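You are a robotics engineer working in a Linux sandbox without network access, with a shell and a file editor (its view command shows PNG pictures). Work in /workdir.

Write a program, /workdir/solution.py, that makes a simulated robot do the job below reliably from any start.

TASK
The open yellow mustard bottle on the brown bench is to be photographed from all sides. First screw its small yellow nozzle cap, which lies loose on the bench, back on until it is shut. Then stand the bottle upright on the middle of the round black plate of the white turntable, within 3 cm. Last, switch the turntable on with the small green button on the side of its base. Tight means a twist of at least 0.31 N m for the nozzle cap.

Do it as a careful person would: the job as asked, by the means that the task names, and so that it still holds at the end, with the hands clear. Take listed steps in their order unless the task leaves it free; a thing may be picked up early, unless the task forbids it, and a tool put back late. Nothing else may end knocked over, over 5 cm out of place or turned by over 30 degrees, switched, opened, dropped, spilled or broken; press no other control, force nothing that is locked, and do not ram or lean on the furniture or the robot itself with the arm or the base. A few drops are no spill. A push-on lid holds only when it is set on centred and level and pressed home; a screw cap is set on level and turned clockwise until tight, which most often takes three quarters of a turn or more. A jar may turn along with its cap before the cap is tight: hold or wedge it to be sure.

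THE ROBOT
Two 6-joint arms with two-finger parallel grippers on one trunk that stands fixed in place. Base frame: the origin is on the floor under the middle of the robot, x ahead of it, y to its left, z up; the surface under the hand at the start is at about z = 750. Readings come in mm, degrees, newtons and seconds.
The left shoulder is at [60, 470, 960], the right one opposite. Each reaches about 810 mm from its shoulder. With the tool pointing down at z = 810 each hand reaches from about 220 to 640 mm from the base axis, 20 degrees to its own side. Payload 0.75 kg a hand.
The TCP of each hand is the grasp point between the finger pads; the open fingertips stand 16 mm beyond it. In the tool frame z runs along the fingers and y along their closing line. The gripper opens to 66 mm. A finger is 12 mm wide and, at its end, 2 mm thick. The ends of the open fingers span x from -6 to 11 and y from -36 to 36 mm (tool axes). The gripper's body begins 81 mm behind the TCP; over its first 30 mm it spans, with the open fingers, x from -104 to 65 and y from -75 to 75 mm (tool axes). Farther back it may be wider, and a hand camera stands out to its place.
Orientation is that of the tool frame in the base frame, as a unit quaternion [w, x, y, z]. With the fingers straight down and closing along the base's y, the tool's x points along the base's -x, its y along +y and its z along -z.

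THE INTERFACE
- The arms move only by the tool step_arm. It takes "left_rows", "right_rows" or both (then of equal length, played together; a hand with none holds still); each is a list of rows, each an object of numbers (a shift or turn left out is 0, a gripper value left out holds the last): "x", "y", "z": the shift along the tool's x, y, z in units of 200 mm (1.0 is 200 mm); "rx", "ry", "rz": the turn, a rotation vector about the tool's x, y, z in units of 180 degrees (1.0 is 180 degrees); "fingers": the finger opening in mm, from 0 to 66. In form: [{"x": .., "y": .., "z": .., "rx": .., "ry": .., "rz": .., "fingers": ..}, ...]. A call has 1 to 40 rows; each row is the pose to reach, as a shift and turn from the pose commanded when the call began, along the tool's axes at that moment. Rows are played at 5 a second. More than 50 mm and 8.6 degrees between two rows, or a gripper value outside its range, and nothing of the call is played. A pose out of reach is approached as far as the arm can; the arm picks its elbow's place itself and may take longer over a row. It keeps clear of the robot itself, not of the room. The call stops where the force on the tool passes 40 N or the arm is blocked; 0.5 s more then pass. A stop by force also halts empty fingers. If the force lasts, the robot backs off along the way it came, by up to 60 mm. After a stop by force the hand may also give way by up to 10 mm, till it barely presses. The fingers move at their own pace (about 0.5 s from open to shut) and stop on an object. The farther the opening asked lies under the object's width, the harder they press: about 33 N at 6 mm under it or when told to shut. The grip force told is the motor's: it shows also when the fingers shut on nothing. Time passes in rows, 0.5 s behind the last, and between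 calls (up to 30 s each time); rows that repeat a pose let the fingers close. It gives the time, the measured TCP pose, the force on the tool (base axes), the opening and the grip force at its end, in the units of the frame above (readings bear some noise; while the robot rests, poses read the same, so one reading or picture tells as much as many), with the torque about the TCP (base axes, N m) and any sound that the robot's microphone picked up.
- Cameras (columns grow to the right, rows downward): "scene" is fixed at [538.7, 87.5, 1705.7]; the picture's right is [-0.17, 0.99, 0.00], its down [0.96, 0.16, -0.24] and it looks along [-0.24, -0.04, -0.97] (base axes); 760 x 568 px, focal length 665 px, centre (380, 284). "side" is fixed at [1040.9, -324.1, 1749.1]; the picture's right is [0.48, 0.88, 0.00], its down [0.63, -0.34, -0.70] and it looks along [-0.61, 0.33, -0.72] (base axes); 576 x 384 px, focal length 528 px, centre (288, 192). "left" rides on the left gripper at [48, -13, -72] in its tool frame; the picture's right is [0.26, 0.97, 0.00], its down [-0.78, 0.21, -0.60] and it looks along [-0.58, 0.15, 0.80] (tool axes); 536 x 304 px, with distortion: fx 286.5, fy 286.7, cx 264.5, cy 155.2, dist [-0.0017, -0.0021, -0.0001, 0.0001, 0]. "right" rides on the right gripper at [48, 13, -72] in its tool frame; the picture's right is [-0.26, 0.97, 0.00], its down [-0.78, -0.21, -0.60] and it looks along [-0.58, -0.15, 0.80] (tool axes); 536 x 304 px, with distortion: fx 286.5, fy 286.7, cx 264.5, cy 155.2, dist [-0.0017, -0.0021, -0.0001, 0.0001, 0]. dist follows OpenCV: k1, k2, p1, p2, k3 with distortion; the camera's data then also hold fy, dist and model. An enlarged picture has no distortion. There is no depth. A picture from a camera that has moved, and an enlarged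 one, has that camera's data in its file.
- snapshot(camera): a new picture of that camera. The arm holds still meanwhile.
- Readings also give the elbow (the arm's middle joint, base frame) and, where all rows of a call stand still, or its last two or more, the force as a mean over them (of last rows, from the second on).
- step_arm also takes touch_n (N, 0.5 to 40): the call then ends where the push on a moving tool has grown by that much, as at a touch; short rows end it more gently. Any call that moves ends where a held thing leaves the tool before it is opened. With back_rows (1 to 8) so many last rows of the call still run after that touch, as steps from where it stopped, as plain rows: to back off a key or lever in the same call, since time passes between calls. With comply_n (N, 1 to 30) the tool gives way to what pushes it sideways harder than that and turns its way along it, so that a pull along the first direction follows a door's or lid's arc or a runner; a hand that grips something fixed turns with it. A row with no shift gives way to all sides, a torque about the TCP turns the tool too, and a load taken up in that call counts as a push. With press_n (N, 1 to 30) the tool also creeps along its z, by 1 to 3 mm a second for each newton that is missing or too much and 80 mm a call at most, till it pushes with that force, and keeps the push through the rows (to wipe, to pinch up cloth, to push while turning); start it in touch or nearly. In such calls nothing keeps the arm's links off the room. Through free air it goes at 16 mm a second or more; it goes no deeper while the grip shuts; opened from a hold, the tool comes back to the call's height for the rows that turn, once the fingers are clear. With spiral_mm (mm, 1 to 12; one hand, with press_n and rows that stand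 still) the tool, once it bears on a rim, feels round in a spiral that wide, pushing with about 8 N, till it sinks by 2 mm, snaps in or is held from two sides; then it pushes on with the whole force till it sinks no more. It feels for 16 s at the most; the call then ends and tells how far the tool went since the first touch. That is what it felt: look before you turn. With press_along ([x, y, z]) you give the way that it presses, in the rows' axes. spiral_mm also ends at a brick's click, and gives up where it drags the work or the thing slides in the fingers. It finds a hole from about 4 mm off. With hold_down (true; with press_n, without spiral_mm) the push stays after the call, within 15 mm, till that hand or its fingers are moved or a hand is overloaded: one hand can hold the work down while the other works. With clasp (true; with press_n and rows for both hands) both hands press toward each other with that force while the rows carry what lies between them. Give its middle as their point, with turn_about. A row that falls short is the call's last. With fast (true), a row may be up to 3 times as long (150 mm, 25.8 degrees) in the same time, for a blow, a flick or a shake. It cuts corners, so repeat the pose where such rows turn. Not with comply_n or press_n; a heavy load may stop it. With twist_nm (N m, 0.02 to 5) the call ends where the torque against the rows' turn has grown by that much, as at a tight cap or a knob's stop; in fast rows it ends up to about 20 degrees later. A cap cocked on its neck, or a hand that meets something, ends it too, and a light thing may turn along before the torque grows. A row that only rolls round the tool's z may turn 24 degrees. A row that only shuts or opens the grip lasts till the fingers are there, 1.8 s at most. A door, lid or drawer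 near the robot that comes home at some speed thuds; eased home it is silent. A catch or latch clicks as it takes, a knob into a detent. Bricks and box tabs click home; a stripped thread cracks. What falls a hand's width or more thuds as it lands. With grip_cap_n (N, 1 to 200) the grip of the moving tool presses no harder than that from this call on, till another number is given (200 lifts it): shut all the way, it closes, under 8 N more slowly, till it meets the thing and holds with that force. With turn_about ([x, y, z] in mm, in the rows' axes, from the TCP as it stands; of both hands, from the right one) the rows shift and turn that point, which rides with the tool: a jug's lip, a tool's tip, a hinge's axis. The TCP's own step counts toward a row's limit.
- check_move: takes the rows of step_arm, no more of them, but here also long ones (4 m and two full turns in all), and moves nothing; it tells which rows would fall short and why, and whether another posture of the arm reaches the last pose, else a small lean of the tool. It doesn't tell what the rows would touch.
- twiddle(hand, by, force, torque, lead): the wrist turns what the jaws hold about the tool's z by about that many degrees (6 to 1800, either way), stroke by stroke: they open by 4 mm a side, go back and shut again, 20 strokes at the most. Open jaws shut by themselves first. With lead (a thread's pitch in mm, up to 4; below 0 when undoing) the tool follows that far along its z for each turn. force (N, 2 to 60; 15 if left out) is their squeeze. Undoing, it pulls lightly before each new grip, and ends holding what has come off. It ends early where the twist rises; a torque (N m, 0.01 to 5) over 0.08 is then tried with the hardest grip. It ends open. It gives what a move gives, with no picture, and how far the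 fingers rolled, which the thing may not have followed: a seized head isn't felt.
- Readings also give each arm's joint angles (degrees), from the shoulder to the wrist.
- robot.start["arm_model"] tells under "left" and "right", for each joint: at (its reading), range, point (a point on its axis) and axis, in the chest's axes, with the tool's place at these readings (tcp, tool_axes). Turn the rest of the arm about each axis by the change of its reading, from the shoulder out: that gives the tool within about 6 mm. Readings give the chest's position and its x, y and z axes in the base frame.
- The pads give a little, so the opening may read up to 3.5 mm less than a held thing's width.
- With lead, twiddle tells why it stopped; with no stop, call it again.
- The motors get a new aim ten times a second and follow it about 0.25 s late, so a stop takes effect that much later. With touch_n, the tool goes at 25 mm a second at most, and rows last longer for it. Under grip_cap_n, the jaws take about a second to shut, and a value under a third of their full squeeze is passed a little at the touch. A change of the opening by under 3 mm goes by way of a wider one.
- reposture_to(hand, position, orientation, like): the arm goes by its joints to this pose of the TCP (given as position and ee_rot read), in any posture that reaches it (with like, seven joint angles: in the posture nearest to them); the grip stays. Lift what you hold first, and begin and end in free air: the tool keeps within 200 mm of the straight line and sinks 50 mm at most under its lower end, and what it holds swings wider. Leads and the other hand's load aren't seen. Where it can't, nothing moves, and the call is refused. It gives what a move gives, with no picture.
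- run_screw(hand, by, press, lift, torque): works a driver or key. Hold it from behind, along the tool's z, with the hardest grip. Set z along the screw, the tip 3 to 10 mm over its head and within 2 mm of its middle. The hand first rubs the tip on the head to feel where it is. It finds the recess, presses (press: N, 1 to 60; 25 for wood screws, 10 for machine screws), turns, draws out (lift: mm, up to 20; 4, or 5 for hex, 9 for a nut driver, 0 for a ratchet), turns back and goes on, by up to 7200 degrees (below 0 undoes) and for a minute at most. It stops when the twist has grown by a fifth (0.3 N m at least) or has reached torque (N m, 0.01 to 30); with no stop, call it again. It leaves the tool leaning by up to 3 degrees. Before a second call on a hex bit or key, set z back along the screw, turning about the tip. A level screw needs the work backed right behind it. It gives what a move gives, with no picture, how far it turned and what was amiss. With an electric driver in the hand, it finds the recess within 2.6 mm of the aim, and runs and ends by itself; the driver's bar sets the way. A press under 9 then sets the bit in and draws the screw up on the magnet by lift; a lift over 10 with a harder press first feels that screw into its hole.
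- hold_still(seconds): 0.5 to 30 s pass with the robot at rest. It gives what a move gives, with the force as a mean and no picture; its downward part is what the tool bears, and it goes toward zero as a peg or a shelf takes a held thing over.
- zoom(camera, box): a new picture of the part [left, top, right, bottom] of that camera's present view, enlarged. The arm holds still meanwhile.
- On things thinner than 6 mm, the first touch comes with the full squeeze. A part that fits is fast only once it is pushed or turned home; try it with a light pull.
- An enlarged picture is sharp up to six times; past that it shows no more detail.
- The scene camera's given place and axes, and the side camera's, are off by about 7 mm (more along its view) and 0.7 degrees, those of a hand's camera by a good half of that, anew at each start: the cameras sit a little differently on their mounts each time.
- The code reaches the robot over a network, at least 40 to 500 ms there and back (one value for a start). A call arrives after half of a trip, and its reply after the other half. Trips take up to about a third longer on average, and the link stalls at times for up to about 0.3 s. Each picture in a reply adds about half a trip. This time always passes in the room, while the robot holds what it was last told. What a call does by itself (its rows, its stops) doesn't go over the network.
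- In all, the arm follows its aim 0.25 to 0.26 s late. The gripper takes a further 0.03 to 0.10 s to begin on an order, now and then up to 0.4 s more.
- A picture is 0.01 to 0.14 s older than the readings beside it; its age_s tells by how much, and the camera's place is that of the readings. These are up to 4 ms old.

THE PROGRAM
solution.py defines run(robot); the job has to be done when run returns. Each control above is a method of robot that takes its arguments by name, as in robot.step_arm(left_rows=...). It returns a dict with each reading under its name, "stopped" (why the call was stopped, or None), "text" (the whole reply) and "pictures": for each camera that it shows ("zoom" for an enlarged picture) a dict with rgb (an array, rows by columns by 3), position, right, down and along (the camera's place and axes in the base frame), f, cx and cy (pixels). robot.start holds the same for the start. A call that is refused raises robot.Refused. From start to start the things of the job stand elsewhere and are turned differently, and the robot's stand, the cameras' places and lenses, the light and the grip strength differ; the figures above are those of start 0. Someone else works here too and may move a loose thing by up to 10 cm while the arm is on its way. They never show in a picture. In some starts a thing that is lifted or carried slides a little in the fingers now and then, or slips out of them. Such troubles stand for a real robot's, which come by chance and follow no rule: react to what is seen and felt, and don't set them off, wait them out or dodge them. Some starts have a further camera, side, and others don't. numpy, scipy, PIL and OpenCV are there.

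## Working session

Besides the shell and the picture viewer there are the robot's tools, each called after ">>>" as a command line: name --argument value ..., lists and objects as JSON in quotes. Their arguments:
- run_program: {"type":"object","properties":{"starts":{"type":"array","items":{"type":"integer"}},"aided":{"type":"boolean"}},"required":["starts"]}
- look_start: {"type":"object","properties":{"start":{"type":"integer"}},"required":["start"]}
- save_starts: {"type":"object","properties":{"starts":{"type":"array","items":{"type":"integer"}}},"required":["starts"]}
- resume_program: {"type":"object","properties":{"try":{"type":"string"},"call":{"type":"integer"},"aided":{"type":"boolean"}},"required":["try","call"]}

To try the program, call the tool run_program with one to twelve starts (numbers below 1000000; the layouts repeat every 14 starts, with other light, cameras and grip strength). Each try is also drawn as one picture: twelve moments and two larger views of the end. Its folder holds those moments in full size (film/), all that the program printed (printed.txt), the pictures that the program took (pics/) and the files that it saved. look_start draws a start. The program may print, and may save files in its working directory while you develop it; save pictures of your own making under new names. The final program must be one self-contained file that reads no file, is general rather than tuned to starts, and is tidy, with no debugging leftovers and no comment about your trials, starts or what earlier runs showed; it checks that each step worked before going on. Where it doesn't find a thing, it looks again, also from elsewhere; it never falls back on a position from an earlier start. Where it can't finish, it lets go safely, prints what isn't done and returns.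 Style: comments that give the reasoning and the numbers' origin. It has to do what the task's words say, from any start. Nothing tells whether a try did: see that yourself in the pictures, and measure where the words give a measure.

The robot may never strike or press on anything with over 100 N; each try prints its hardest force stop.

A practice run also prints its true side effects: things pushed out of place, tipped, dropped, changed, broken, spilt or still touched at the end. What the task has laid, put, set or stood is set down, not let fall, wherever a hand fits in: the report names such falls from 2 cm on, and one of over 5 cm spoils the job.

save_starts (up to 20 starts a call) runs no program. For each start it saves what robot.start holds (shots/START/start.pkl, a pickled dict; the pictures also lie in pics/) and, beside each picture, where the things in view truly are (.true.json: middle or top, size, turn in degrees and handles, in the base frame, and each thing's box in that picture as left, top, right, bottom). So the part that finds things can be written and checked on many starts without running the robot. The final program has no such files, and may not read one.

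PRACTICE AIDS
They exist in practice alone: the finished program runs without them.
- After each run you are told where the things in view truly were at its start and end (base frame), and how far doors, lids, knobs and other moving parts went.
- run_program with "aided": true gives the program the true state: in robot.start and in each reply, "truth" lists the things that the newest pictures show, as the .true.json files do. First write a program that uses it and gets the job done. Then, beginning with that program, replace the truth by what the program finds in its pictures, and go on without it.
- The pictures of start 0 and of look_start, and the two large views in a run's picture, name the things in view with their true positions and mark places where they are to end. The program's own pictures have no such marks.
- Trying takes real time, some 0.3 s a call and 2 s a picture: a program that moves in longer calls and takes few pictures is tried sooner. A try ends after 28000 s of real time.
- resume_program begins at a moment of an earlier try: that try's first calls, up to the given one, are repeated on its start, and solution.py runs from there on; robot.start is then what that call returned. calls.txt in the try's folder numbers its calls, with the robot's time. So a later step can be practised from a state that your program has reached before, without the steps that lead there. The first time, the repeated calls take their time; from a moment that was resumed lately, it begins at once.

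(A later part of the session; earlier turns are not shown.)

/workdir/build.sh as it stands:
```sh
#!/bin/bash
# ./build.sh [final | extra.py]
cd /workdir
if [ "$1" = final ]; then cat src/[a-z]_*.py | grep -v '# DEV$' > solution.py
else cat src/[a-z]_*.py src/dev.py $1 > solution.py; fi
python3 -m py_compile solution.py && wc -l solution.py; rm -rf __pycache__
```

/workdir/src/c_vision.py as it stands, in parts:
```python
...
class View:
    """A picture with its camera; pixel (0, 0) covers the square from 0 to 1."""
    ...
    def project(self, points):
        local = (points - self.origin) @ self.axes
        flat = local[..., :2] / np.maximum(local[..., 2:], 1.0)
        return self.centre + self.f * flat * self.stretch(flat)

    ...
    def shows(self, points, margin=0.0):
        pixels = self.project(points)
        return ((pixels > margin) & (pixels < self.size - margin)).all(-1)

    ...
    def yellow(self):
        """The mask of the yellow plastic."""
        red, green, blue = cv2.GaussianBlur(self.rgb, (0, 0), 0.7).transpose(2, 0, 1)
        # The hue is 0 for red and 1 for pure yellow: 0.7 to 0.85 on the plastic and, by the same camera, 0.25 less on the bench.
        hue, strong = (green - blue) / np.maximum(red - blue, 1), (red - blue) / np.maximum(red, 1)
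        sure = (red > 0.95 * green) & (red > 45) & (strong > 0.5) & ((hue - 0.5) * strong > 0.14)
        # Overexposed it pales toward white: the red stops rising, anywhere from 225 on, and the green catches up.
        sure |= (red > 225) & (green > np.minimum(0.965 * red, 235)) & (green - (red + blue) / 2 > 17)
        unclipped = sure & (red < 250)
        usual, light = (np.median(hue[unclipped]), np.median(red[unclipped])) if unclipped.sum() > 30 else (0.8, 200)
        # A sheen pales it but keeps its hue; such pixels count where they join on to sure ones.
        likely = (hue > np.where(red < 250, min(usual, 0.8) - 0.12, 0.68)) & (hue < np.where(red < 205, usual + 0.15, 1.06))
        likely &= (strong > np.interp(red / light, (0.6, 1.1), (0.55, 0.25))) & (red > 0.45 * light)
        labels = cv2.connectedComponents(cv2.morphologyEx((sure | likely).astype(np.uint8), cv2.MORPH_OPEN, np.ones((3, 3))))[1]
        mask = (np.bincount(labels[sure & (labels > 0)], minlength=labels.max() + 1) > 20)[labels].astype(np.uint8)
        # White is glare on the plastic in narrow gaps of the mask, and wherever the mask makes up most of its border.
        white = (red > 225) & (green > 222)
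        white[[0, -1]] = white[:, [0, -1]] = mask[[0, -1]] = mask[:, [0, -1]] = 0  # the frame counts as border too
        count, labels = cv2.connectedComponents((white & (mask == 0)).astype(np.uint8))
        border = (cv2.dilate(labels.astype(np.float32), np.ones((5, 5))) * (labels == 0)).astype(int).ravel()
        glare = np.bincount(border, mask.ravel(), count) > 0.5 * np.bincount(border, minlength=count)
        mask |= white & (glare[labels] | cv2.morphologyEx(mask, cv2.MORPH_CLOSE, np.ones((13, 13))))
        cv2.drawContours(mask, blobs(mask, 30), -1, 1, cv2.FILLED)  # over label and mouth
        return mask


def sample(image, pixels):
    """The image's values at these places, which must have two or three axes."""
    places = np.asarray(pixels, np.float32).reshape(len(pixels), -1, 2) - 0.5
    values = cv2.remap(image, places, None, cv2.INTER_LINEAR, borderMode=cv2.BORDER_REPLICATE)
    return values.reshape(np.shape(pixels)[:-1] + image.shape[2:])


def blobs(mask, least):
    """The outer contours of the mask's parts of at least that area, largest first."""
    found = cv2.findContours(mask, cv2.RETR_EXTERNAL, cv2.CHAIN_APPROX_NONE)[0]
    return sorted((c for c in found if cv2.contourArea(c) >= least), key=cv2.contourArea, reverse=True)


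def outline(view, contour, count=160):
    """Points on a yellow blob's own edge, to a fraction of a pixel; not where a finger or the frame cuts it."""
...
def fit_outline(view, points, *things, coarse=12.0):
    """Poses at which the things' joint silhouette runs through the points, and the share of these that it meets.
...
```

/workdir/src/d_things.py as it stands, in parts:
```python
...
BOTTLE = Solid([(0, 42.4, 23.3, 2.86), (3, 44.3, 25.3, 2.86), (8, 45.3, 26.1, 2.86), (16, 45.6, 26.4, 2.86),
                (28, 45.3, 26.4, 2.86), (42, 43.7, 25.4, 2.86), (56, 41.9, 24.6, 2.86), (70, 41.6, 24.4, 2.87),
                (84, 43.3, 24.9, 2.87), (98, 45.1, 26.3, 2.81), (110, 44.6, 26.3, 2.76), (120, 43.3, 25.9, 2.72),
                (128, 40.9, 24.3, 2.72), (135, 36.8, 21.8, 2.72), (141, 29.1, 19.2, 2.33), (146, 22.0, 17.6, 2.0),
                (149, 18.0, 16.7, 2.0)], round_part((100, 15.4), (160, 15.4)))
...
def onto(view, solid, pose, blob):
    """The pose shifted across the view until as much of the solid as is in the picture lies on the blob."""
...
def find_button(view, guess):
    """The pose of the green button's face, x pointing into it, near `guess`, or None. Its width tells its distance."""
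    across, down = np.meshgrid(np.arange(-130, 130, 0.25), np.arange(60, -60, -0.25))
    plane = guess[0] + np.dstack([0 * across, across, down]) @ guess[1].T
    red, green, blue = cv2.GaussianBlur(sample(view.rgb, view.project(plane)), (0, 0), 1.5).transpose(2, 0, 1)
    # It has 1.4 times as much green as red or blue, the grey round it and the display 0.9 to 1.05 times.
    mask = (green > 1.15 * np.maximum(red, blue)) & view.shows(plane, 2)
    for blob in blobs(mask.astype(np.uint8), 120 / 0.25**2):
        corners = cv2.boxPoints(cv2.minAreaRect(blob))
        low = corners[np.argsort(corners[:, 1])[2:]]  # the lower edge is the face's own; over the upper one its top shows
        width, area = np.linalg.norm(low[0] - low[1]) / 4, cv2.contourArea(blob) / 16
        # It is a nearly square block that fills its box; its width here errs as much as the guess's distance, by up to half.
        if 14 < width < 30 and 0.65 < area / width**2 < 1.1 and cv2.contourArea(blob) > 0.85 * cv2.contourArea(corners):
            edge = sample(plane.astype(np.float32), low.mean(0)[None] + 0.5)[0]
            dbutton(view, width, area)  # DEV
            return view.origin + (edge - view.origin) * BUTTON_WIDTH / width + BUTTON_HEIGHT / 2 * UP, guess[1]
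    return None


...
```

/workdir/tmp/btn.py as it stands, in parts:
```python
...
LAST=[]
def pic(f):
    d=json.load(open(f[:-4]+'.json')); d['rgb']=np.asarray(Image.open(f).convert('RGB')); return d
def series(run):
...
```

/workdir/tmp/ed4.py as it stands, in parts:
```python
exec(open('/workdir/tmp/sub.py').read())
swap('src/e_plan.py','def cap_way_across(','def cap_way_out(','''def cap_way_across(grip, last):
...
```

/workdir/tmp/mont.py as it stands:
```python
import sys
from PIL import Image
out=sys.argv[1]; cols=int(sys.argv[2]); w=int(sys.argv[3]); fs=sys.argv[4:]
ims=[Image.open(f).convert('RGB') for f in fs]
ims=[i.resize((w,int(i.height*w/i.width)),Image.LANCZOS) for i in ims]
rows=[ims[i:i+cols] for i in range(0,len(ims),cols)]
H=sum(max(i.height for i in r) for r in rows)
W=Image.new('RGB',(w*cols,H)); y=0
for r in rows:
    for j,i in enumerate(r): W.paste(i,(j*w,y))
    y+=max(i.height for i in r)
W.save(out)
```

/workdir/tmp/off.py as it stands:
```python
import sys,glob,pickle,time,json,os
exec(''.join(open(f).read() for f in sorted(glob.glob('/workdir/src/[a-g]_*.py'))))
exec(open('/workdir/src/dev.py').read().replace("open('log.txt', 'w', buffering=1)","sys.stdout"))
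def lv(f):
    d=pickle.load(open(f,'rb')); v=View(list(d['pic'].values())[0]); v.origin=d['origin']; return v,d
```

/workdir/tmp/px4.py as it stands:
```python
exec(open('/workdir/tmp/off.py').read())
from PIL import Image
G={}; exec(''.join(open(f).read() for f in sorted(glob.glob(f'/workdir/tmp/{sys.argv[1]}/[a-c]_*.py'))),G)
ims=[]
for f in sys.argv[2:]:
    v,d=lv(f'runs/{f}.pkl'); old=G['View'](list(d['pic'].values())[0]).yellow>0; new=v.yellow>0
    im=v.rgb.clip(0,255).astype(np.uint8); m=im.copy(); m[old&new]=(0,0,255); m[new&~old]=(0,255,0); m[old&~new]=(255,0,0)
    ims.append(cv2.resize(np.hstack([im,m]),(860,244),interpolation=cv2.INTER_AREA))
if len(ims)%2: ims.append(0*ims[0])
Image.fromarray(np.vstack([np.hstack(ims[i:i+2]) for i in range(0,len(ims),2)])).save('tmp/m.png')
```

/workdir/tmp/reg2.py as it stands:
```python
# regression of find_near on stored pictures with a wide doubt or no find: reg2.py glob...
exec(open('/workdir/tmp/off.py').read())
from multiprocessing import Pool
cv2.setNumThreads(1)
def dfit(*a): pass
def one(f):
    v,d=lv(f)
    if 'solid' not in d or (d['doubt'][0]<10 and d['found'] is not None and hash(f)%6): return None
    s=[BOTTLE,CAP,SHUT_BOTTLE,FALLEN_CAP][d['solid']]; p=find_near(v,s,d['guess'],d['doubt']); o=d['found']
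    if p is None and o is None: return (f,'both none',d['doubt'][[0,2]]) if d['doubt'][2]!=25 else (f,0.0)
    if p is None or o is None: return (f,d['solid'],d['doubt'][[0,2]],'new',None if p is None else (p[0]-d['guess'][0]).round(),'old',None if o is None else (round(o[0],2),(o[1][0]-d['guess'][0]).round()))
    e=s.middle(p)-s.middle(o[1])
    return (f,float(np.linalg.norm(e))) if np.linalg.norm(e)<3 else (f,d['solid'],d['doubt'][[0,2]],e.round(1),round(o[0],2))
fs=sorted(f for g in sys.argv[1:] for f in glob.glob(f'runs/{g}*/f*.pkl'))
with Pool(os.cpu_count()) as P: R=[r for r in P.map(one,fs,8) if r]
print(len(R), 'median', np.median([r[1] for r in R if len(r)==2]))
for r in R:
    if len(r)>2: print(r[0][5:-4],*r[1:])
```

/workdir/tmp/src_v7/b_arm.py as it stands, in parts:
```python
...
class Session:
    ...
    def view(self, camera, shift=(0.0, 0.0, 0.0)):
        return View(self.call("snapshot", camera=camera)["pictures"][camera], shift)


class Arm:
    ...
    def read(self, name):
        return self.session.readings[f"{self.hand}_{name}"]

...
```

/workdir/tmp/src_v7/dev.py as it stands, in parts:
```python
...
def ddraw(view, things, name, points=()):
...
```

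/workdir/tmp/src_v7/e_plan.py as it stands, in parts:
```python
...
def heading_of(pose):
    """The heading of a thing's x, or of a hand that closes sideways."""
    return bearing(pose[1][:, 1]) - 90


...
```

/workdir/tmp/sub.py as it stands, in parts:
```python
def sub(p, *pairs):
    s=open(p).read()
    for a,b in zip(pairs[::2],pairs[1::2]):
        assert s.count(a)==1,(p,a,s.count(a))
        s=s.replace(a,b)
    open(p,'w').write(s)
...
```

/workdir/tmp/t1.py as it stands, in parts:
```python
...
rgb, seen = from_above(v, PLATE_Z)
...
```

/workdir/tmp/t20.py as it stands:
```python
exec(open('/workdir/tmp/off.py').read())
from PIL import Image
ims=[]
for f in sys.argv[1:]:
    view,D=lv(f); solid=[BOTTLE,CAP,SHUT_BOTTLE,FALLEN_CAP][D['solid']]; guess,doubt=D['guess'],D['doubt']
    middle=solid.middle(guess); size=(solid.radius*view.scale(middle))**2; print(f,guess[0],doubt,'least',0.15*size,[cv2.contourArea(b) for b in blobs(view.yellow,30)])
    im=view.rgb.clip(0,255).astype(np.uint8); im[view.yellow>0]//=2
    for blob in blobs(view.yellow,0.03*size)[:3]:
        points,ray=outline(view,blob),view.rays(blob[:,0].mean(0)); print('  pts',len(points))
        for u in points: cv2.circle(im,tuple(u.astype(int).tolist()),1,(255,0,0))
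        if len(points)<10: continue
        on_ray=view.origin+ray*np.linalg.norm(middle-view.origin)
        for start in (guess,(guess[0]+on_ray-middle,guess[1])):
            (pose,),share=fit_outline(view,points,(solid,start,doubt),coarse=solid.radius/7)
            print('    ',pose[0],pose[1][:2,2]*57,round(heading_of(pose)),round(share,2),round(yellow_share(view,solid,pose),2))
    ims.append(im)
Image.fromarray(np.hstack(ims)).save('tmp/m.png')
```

```bash
cd /workdir && python3 - <<'E'
exec(open('/workdir/tmp/sub.py').read())
sub('/workdir/src/d_things.py',
'''    red, green, blue = cv2.GaussianBlur(sample(view.rgb, view.project(plane)), (0, 0), 1.5).transpose(2, 0, 1)
    # It has 1.4 times as much green as red or blue, the grey round it and the display 0.9 to 1.05 times.
    mask = (green > 1.15 * np.maximum(red, blue)) & view.shows(plane, 2)
''','''    red, green, blue = cv2.GaussianBlur(sample(view.rgb, view.project(plane)), (0, 0), 1.5).transpose(2, 0, 1) + 1
    # By the light's colour it has 1.2 to 1.5 times as much green as red or blue, and the base round it two thirds of that.
    greenness = view.shows(plane, 2) * green / np.maximum(red, blue)
    mask = greenness > np.clip(0.82 * cv2.GaussianBlur(greenness, (0, 0), 10).max(), 1.02, 1.2)
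''')
E
cat >> tmp/btn.py <<'E'
if sys.argv[1]=='cmp':
  G={}; exec(''.join(open(f).read() for f in sorted(glob.glob(f'/workdir/tmp/src_v7/[a-d]_*.py'))),G); G['dbutton']=dbutton
  D=[];A=[]
  for run in sorted(r for g in sys.argv[2:] for r in glob.glob(f'runs/{g}_*')):
    s=series(run)
    if not s or not s[0]: continue
    guess=s[1]; row=[]
    for f in s[0]:
        v=View(pic(f)); o=G['find_button'](v,guess); lo=list(LAST); n=find_button(v,guess)
        if n is None or o is None: row.append(f"old {o is not None} new {n is not None} {LAST}")
        else:
            D.append(n[0]-o[0]); A.append((lo[1],LAST[1]))
            if abs(D[-1]).max()>2.5: row.append(f'{D[-1]} {lo} {LAST}')
        if n is not None: guess=n
    if row: print(run[5:],' | '.join(row))
  print(len(D),np.mean(D,0),np.std(D,0),np.round(100*np.percentile(A,[0,5,50,95,100],axis=0)))
E
time python3 tmp/btn.py cmp 040 042 044 049 050 051
```

```text
040_start112 [-3.3 -0.2  1.7] [19.3, 0.77] [19.8, 0.79] | [-2.6 -0.2  1.1] [19.2, 0.78] [19.8, 0.78]
040_start113 [-3.4 -0.9  2.7] [21.6, 0.83] [22.1, 0.85] | [-5.4 -0.4  2.1] [18.3, 0.77] [19.1, 0.82] | [-4.2 -0.4  1.5] [19.0, 0.76] [19.8, 0.79]
040_start117 [-3.1 -0.2  1.8] [17.1, 0.78] [17.4, 0.79] | [-2.7 -0.2  1.5] [20.1, 0.77] [20.6, 0.77] | [-2.5 -0.2  1. ] [19.1, 0.77] [19.6, 0.77]
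040_start119 [-4.3 -0.4  3.2] [17.1, 0.79] [17.6, 0.8] | [-3.3 -0.4  2.1] [19.4, 0.78] [19.9, 0.79]
040_start120 [ 3.2  0.4 -2.2] [20.0, 0.79] [19.5, 0.79]
040_start121 [-4.3 -0.9  2.1] [18.5, 0.78] [19.1, 0.79]
040_start123 [-4.2 -0.4  3.4] [17.8, 0.81] [18.3, 0.82] | [-4.9 -0.2  2.4] [18.6, 0.76] [19.3, 0.8]
042_start125 [ 3.8  0.9 -3.7] [21.7, 0.82] [21.1, 0.85]
042_start127 [ 5.2  1.  -4.4] [18.1, 0.84] [17.5, 0.87]
042_start128 [ 4.4 -0.3 -3.6] [18.8, 0.82] [18.2, 0.83]
042_start129 [ 3.   0.4 -2.5] [19.6, 0.81] [19.2, 0.8]
042_start131 [ 2.9  0.  -2. ] [18.9, 0.77] [18.5, 0.78]
042_start132 [ 3.4  0.6 -2.6] [20.4, 0.82] [19.9, 0.82] | [ 2.6  0.4 -1.3] [19.8, 0.79] [19.4, 0.79]
042_start134 [-3.4 -0.2  1.8] [19.5, 0.76] [20.0, 0.77]
042_start135 [-9.2 -2.   6.4] [17.3, 0.79] [18.3, 0.8] | [-4.9 -0.3  1.8] [18.1, 0.74] [18.8, 0.79] | [-2.8 -0.3  1.1] [18.8, 0.77] [19.2, 0.8]
044_start137 [-6.3 -0.4  3.5] [18.9, 0.73] [19.8, 0.78]
044_start144 [ 3.3  0.2 -2.9] [19.9, 0.85] [19.5, 0.85]
044_start145 [-3.8 -0.4  2.7] [18.9, 0.78] [19.4, 0.79] | [-3.8 -0.5  1.9] [19.2, 0.76] [19.7, 0.77]
044_start147 [-3.  -0.2  1.9] [19.6, 0.79] [20.1, 0.8]
049_start148 [-4.3 -0.6  2.7] [17.5, 0.79] [18.0, 0.8] | [-5.  -0.8  2.4] [19.5, 0.78] [20.2, 0.78] | [-3.1 -0.3  0.9] [19.0, 0.76] [19.5, 0.77] | [-4.5 -0.7  1.7] [19.0, 0.77] [19.8, 0.76]
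049_start149 [ 3.3  0.5 -2.9] [20.1, 0.83] [19.6, 0.82]
049_start150 [-2.8 -0.4  1.3] [18.8, 0.77] [19.3, 0.75]
049_start151 [-3.3 -0.3  1.8] [19.0, 0.77] [19.5, 0.78]
049_start153 [ 7.2  2.3 -6.6] [20.1, 0.77] [19.2, 0.84]
049_start154 [ 5.   0.2 -4.1] [17.3, 0.82] [16.8, 0.85]
049_start155 [ 2.5  0.9 -2.4] [24.6, 0.84] [24.1, 0.84]
049_start157 [ 6.4  0.1 -5.7] [20.0, 0.78] [19.1, 0.81] | [ 2.8  0.3 -1.9] [20.6, 0.79] [20.1, 0.78]
049_start158 [-3.  -0.3  1.6] [19.7, 0.78] [20.1, 0.78]
050_start161 [ 3.4  0.5 -2.7] [19.6, 0.82] [19.1, 0.82]
050_start164 [ 3.2  0.7 -2.4] [19.9, 0.79] [19.5, 0.8]
050_start170 [ 3.   0.3 -2. ] [20.0, 0.81] [19.5, 0.82]
051_start167 [-3.8 -1.   3.3] [19.3, 0.84] [19.8, 0.84] | [-5.2 -0.7  3. ] [17.8, 0.77] [18.5, 0.77] | [-3.  -0.3  1.1] [18.6, 0.74] [19.1, 0.76]
051_start172 [ 4.  -0.1 -3.1] [17.6, 0.82] [17.2, 0.82]
051_start174 [-5.5 -0.4  3.6] [19.4, 0.75] [20.1, 0.79] | [-2.7  0.   1.4] [19.1, 0.75] [19.6, 0.79] | [-5.5 -0.8  2. ] [18.4, 0.74] [19.4, 0.77]
051_start175 [ 3.1  0.2 -2.3] [20.2, 0.79] [19.7, 0.81]
051_start177 [-4.5 -1.2  3.2] [18.3, 0.81] [18.9, 0.83] | [-6.2 -0.6  3.6] [18.3, 0.78] [19.3, 0.79] | [-3.1 -0.4  1.1] [18.6, 0.76] [19.2, 0.78]
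051_start178 [-4.2 -1.1  3.6] [18.4, 0.8] [18.9, 0.78] | [-6.8 -0.9  4. ] [17.4, 0.78] [18.4, 0.78]
051_start179 [-3.8 -0.6  2.9] [19.1, 0.8] [19.6, 0.79] | [-2.9 -0.1  1.5] [18.8, 0.78] [19.3, 0.79] | [-2.8 -0.3  0.8] [18.8, 0.76] [19.3, 0.78]
051_start180 [ 2.7  0.1 -2.1] [20.5, 0.8] [20.0, 0.81] | [ 2.5  0.6 -1.4] [20.0, 0.79] [19.6, 0.8]
051_start181 [-11.   -3.    8.3] [17.5, 0.77] [18.7, 0.82] | old False new True [18.1, 0.78] | [-8.8 -2.4  6.5] [20.1, 0.74] [21.2, 0.79] | old False new True [17.1, 0.81] | [-7.8 -2.   5.7] [20.0, 0.76] [21.0, 0.83] | old False new True [18.1, 0.77] | [-8.3 -2.2  6.1] [19.4, 0.78] [20.5, 0.84] | old False new True [17.9, 0.79] | [-12.2  -3.4   9.4] [19.7, 0.77] [21.2, 0.79] | old False new True [17.7, 0.78] | [-8.6 -2.4  6.5] [20.2, 0.75] [21.3, 0.78] | [-7.2 -0.5  2.8] [16.6, 0.68] [17.5, 0.77] | [-6.1 -0.6  1.7] [18.2, 0.69] [19.2, 0.76]
233 [-0.5 -0.1  0.2] [2.9 0.6 2. ] [[68. 74.]
 [75. 77.]
 [79. 79.]
 [84. 84.]
 [87. 87.]]
real	0m44.052s
user	0m37.872s
sys	0m6.718s
```

```bash
cd /workdir && sed -n 74,90p runs/051_start181/log.txt; python3 - <<'E'
exec(open('/workdir/tmp/off.py').read())
from PIL import Image
v,D=lv('runs/051_start181/f056.pkl'); blob=blobs(v.yellow,100)[0]; pts=outline(v,blob)
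st=onto(v,BOTTLE,D['guess'],blob); print(st[0])
ims=[]
for k in range(3):
    (p,),sh=fit_outline(v,pts,(BOTTLE,st,D['doubt']),coarse=BOTTLE.radius/7); print(p[0],p[1][:2,2]*57,heading_of(p),sh); st=p
    ddraw(v,[(BOTTLE,p)],f'tmp/m{k}.png',pts)
for x,y in [(395,35),(385,38),(365,125),(370,60),(330,100),(300,60),(440,8),(292,100)]:
    c=v.rgb[y-1:y+2,x-1:x+2].mean((0,1)); print((x,y),c, round((c[1]-c[2])/max(c[0]-c[2],1),2), round((c[0]-c[2])/c[0],2), v.yellow[y,x])
E
python3 tmp/mont.py tmp/m.png 2 900 tmp/m0.png tmp/m2.png
```

```text
[64]    mv r [333.2 -29.1 982.6] err [-0.5 -1.1 -0.3] [ 0.2 -0.1 -0.3] q [57 33 56  2 90 51] 66.1 
[65]     fit bottle [0.95, 0.95] [382.1 -14.8 751.1] up [ 0.9 -2.2] hd -83
[66]    mv r [334.4 -29.4 962.7] err [ 0.5 -0.1 -1.2] [0.1 0.2 0.2] q [57 33 59  2 86 50] 66.1 
[67]     fit bottle [0.94, 0.95] [382.8 -16.1 750.4] up [ 0.8 -2.2] hd -83
[68]    mv r [ 343.7  -99.4 1059.7] err [ 1.6 -0.5 -0.3] [0.1 0.  0.2] q [53 22 59  0 99 50] 66.1 
[69]    mv r [ 262.3 -519.  1076.8] err [ 2.3  1.  -3.2] [ 0.3  1.3 -0.1] q [-14 -28 113   0  96   1] 66.1 
[70]    mv l [ 376.2   84.7 1053.4] err [ 0.3  2.1 -6.6] [0.8 0.5 0.3] q [ 32   9 113 -81 -55  59] 65.7 
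[71]    mv l [377.5  79.9 869.8] err [ 1.6 -2.7  1.5] [-0.5 -0.5 -0.1] q [ 32  36 116 -63 -66  24] 65.7 
[72]     fit bottle [0.28] [428.8 -25.4 770.1] up [1.2 2.7] hd -87
[73]    mv l [429.5  72.  868.8] err [ 4.7 -1.9  4.6] [-0.2 -0.8  0.2] q [ 29  42 105 -65 -66  31] 65.7 
[74]     fit bottle [0.78, 0.73] [421.6 -16.7 765.7] up [1.8 3. ] hd -84
[75]    mv l [416.4  55.6 846. ] err [-0.8  0.5 -1.7] [ 0.1  0.2 -0. ] q [ 33  44 106 -59 -65  27] 65.7 
[76]     fit bottle [0.84, 0.68] [422.6 -19.2 763.1] up [1.4 3.3] hd -84
[76]      steer [-0.8  0.5  4.4] [-0.3 -0.5  0.5]
[77]    mv l [419.9  16.  846.1] err [ 1.  -0.3  1.8] [-0.   0.2  0. ] q [ 37  47  99 -55 -62  29] 65.7 
[78]     fit bottle [0.64, -0.06] [417.1 -20.1 762.7] up [1.8 3.7] hd -84
[79]    mv l [417.6 -18.6 842.8] err [-0.4 -0.1 -1. ] [ 0.1 -0.2 -0.2] q [ 41  50  94 -53 -59  30] 65.7 
[435.1 -26.8 773.6]
[433.2 -28.3 774.3] [0.2 1.1] -87.64534177507599 0.37894736842105264
[430.8 -26.8 772.7] [0.8 1.7] -87.19930736588093 0.4105263157894737
[429.5 -27.  770.9] [1. 3.] -86.70747667776882 0.47368421052631576
(395, 35) [254.9 179.8  36. ] 0.66 0.86 0
(385, 38) [250.7 172.1  30.3] 0.64 0.88 0
(365, 125) [255.  186.9  49.3] 0.67 0.81 0
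(370, 60) [228.  152.4  25.9] 0.63 0.89 1
(330, 100) [210.6 140.   16.1] 0.64 0.92 1
(300, 60) [227.3 184.1 128. ] 0.57 0.44 0
(440, 8) [248.5 162.5  91.6] 0.45 0.63 0
(292, 100) [241.3 210.6 139.1] 0.7 0.42 1
```

View /workdir/tmp/m.png

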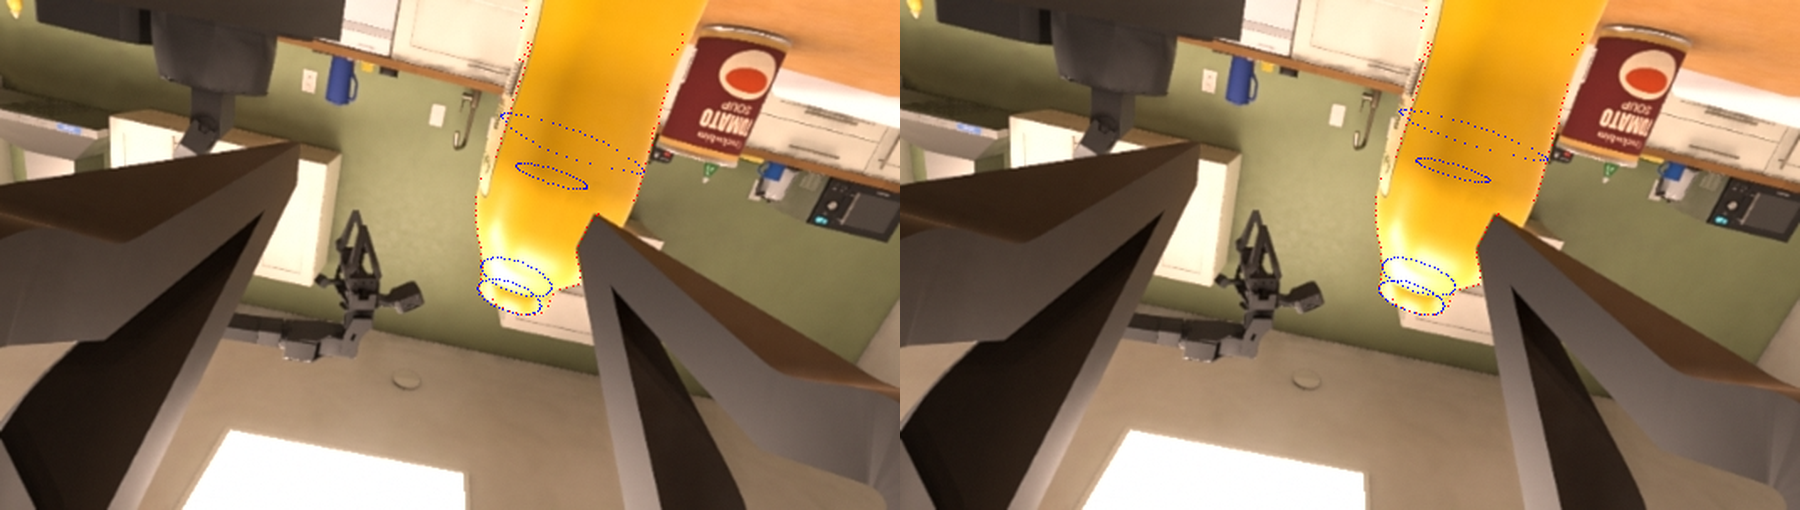

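```bash
cd /workdir && rm -rf tmp/src_v8 && cp -r src tmp/src_v8 && python3 - <<'E'
exec(open('/workdir/tmp/sub.py').read())
sub('/workdir/src/c_vision.py',
'''        likely = (hue > np.where(red < 250, min(usual, 0.8) - 0.12, 0.68)) & (hue < np.where(red < 205, usual + 0.15, 1.06))
''','''        likely = hue > np.where(red < 250, min(usual, 0.8) - 0.12, min(usual, 0.72) - 0.04)
        likely &= hue < np.where(red < 205, usual + 0.15, 1.06)
''')
E
python3 tmp/px1.py 035 040 042 044 049 050 051; python3 tmp/px3.py src_v8 035 040 042 044 049 050 051 | tail -32; python3 tmp/t20.py runs/051_start181/f056.pkl runs/051_start181/f072.pkl
```

```text
4184
added outside
   051_start181/f188 left 0 0 2981 0
   050_start166/f098 left 0 0 896 0
   040_start117/f027 left 0 0 882 0
   040_start113/f063 left 0 0 610 0
   042_start135/f200 left 0 0 511 0
   040_start112/f243 left 0 0 481 0
   044_start147/f067 left 0 0 355 0
   051_start167/f029 left 0 0 326 0
   044_start139/f250 left 0 0 276 0
   040_start122/f167 left 0 0 190 0
   049_start156/f275 left 0 0 171 0
   044_start145/f192 left 0 0 168 0
   049_start157/f202 left 0 0 144 0
   044_start138/f090 left 0 0 133 0
   040_start121/f181 left 0 0 114 0
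   051_start172/f258 left 0 0 108 0
   049_start158/f097 left 0 0 105 0
   051_start180/f108 right 0.0 0.0 104 0
   051_start178/f350 left 0 0 81 0
   042_start129/f067 right 0.01 0.0 71 0
   042_start130/f064 left 0 0 61 0
   044_start142/f141 left 0 0 39 0
   040_start115/f067 right 0.0 0.0 32 0
   042_start124/f063 left 0 0 32 0
lost
   035_start100/f007 scene 0 0 0 0
   035_start101/f005 scene 0 0 0 0
   035_start102/f006 scene 0 0 0 0
   035_start103/f005 scene 0 0 0 0
   035_start104/f006 scene 0 0 0 0
5674 0.006201957855662447 0.0061161683069074066
runs/051_start181/f056.pkl [381.5 -43.3 750. ] [30. 30. 15.  4.  4.  5.] least 2903.3186611955753 [15311.0, 59.5]
  pts 111
     [425.3 -19.6 759.5] [0.4 1.9] -86 0.32 0.99
     [428.2 -24.4 770.6] [1.5 2. ] -86 0.5 0.99
runs/051_start181/f072.pkl [381.5 -43.3 750. ] [30. 30. 15.  4.  4.  5.] least 2966.791439421822 [15329.5]
  pts 104
     [422.8 -18.2 759.2] [1.3 2.8] -87 0.38 0.98
     [429.2 -25.7 771.2] [1.2 2.2] -87 0.49 1.0
```

```bash
cd /workdir && python3 tmp/px4.py src_v8 051_start181/f188 050_start166/f098 040_start117/f027 040_start113/f063 042_start135/f200 040_start112/f243 044_start147/f067 051_start167/f029; python3 tmp/reg2.py 050 051 | grep -v "\[ 3. 25.\]"
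```

```text
415 median 0.0
050_start166/f104 1 [30. 15.] [-1.6 -1.1  5.6] 0.5
050_start167/f121 0 [30. 15.] [-0.9  2.9 -0.9] 0.89
050_start167/f133 1 [30. 15.] new [-0. 12. -2.] old None
050_start167/f265 1 [30. 15.] new [ 0. 16. -1.] old None
050_start167/f646 1 [30. 15.] [ 1.6  0.  -4.9] 0.65
050_start167/f745 1 [30. 15.] new [-1. 15.  2.] old None
050_start167/f777 1 [30. 15.] new [ 0. 16.  1.] old None
050_start167/f972 1 [30. 15.] new [ 2. 11. -2.] old None
050_start169/f070 1 [30. 15.] [  25.  -160.5  -29.3] 1.0
050_start169/f102 1 [30. 15.] [  25.2 -158.3  -31.2] 1.0
051_start178/f233 both none [3. 8.]
051_start181/f056 0 [30. 15.] new [45. 21. 19.] old None
```

View /workdir/tmp/m.png

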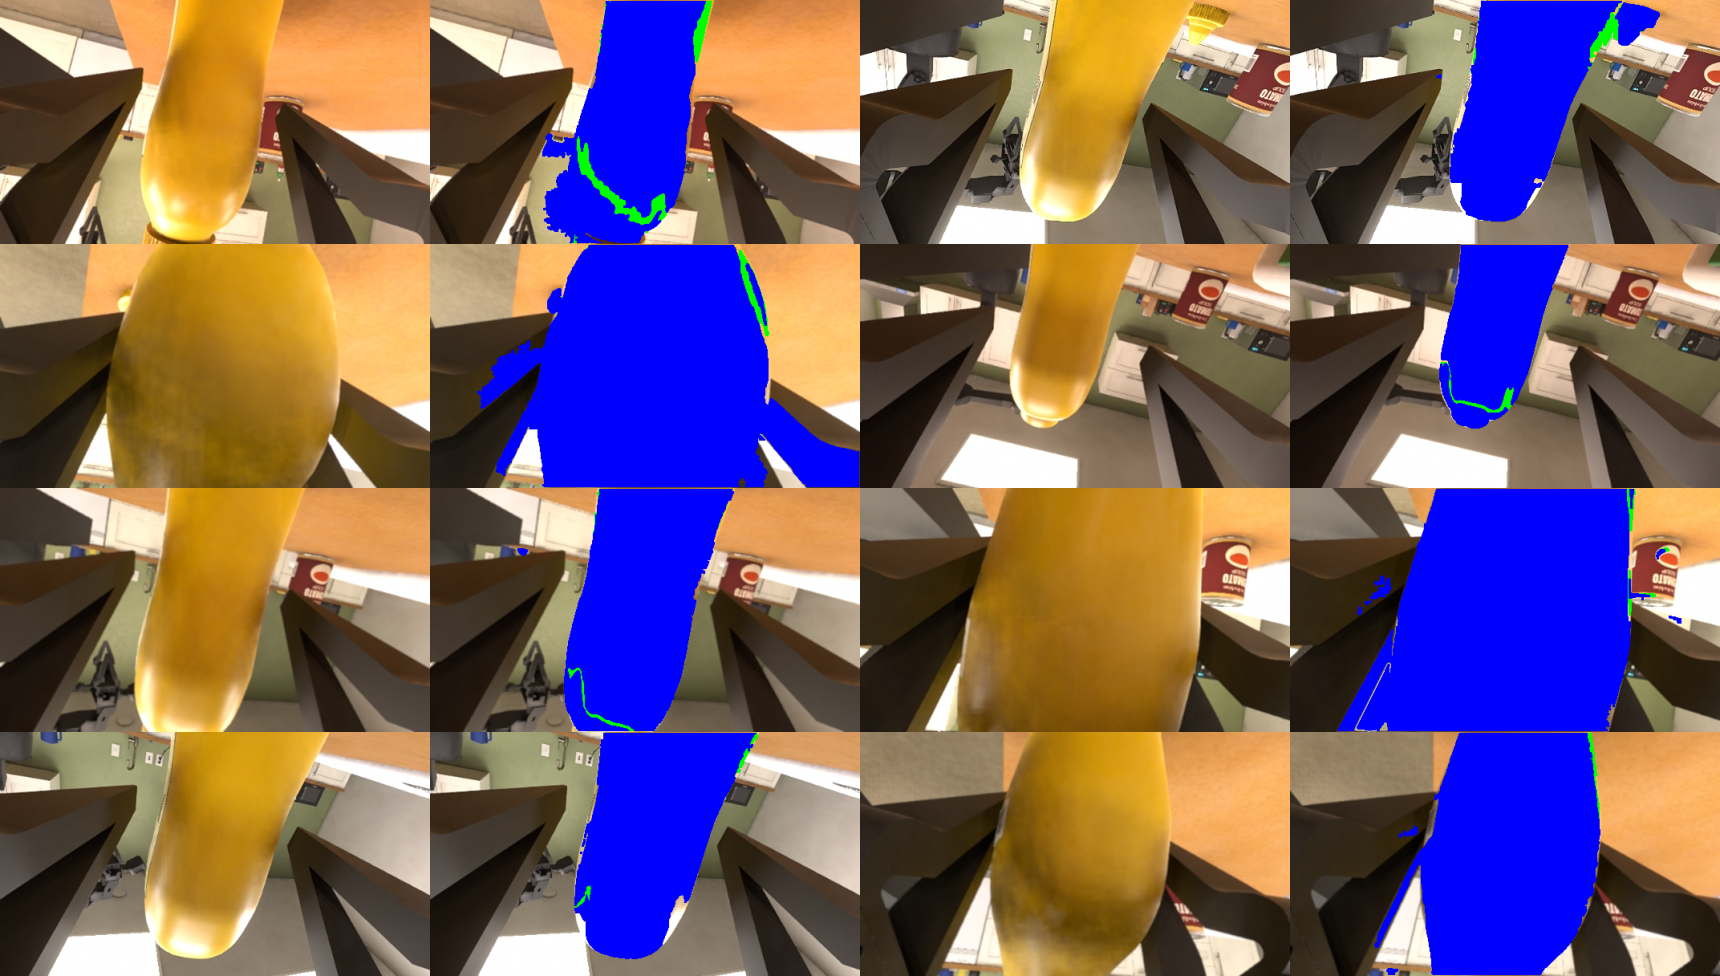

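```bash
cd /workdir && grep -n "in-hand\|SETBACK\|held\|square" runs/051_start178/log.txt | sed -n 1,50p; python3 tmp/mont.py tmp/m0.png 3 600 $(grep "cap in-hand" runs/051_start178/log.txt | sed 's/^\[\([0-9]*\)\].*/\1/' | awk '{printf "runs/051_start178/f%03d.png ", $1}')
```

```text
22:[19]    in-hand [ -0.4  -1.1 -39.8] 49.5 78
34:[29] SETBACK the bottle slides in the fingers
56:[46]    in-hand [-0.3  2.6  1.3] 53.5 100
60:[48]    in-hand [-1.4  2.5  1.2] 53.5 100
63:[50]    in-hand [-2.2  1.6 -1.2] 54.2 100
66:[52]    in-hand [-2.1  1.  -1.2] 54.2 100
69:[54]    in-hand [-1.9  1.  -1.2] 54.2 100
72:[56]    in-hand [-2.1  0.1 -1.2] 54.2 100
127:[105]    cap in-hand (array([-0. , -0.3, -0.1]), 0)
130:[107]    cap in-hand (array([-0.3, -0.2, -4.3]), 1)
147:[122] SETBACK the cap slides in the fingers
191:[166]    cap in-hand (array([-0.5, -0.3, -4.1]), 1)
214:[187] SETBACK the cap slides in the fingers
259:[231]    cap in-hand (array([0.2, 0.5, 0.6]), 0)
262:[233]    cap in-hand None
265:[236]      held [ 3.   0.  16.3] [-0.4  0.7]
268:[238]      held [ 3.2 -0.3 17. ] [-0.7  0.7]
271:[240]      held [ 3.  -0.1 17.2] [-0.5  0.6]
275:[242]      held [ 3.1 -0.4 17.5] [-0.5  0.5]
286:[249]      held [ 2.9 -0.  17.2] [-1.6  1.4]
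287:[249] square [-0.4 -0.8 -1.4] 2.5
304:[267]    squared 35.6
317:[282]    squared 35.8
330:[297]    squared 36.2
382:[346]    in-hand None 51.8 100
385:[348]    in-hand [-2.6 -1.4  2.1] 51.8 100
388:[350]    in-hand [ 0.  -0.6  6. ] 51.8 99
392:[352]    in-hand [-5.2  0.5 -3. ] 51.2 100
395:[354]    in-hand [-1.3 -0.6 -0.7] 51.2 100
398:[356]    in-hand [-3.9 -1.4 -1.9] 51.2 100
401:[358]    in-hand [-3.2 -1.5 -1.5] 51.2 100
404:[360]    in-hand [-2.7 -1.7 -1.6] 51.2 100
407:[362]    in-hand [-4.3 -1.6 -2. ] 51.2 100
410:[364]    in-hand [-4.1 -2.8 -3.6] 51.2 100
413:[366]    in-hand [-2.4 -3.1 -3.1] 51.2 100
```

View /workdir/tmp/m0.png

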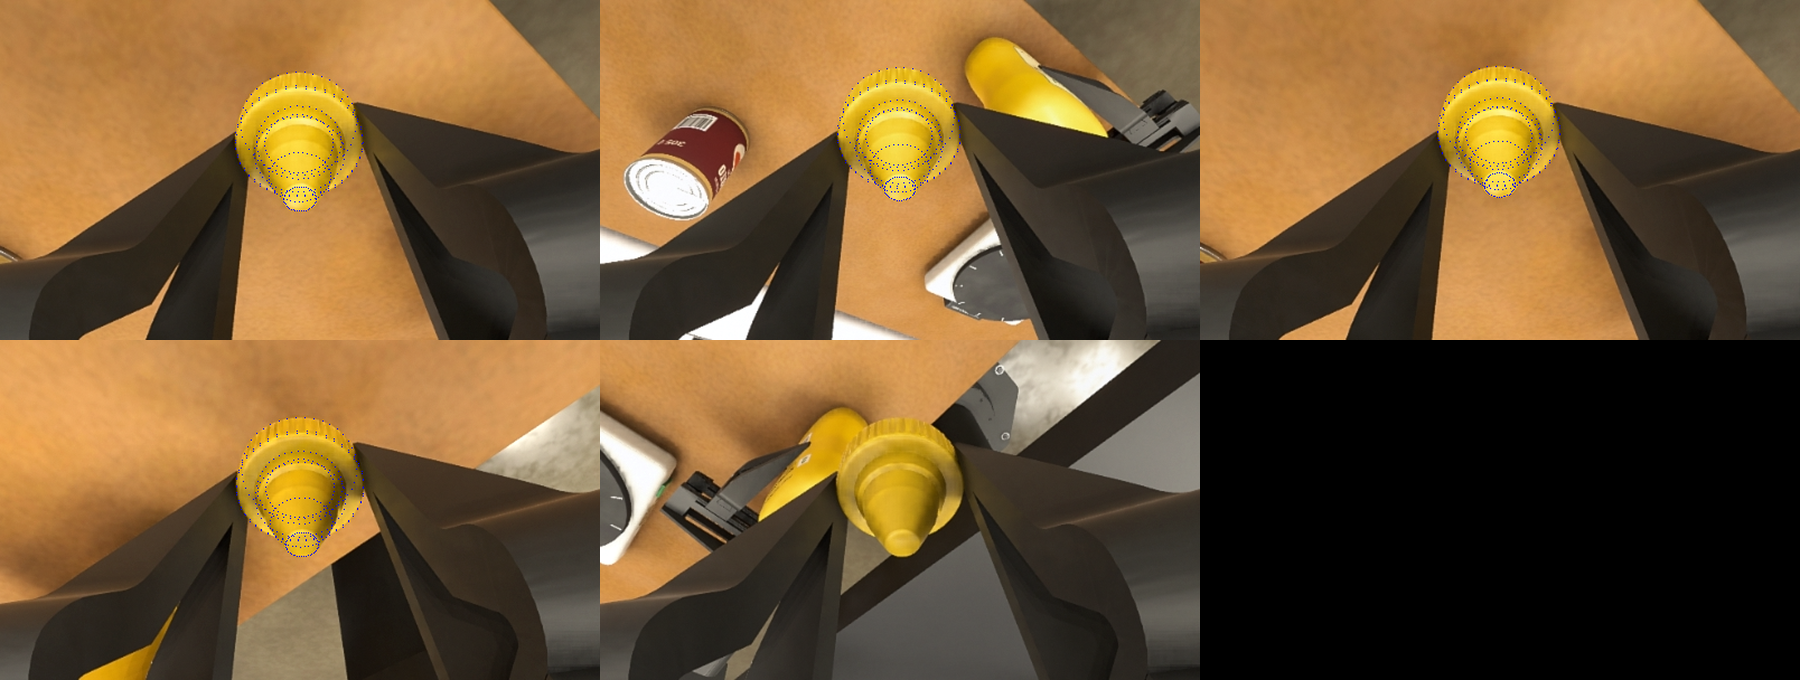

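```bash
cd /workdir && ./build.sh && rm -rf tmp/src_v8 && cp -r src tmp/src_v8
```

```text
1903 solution.py
```

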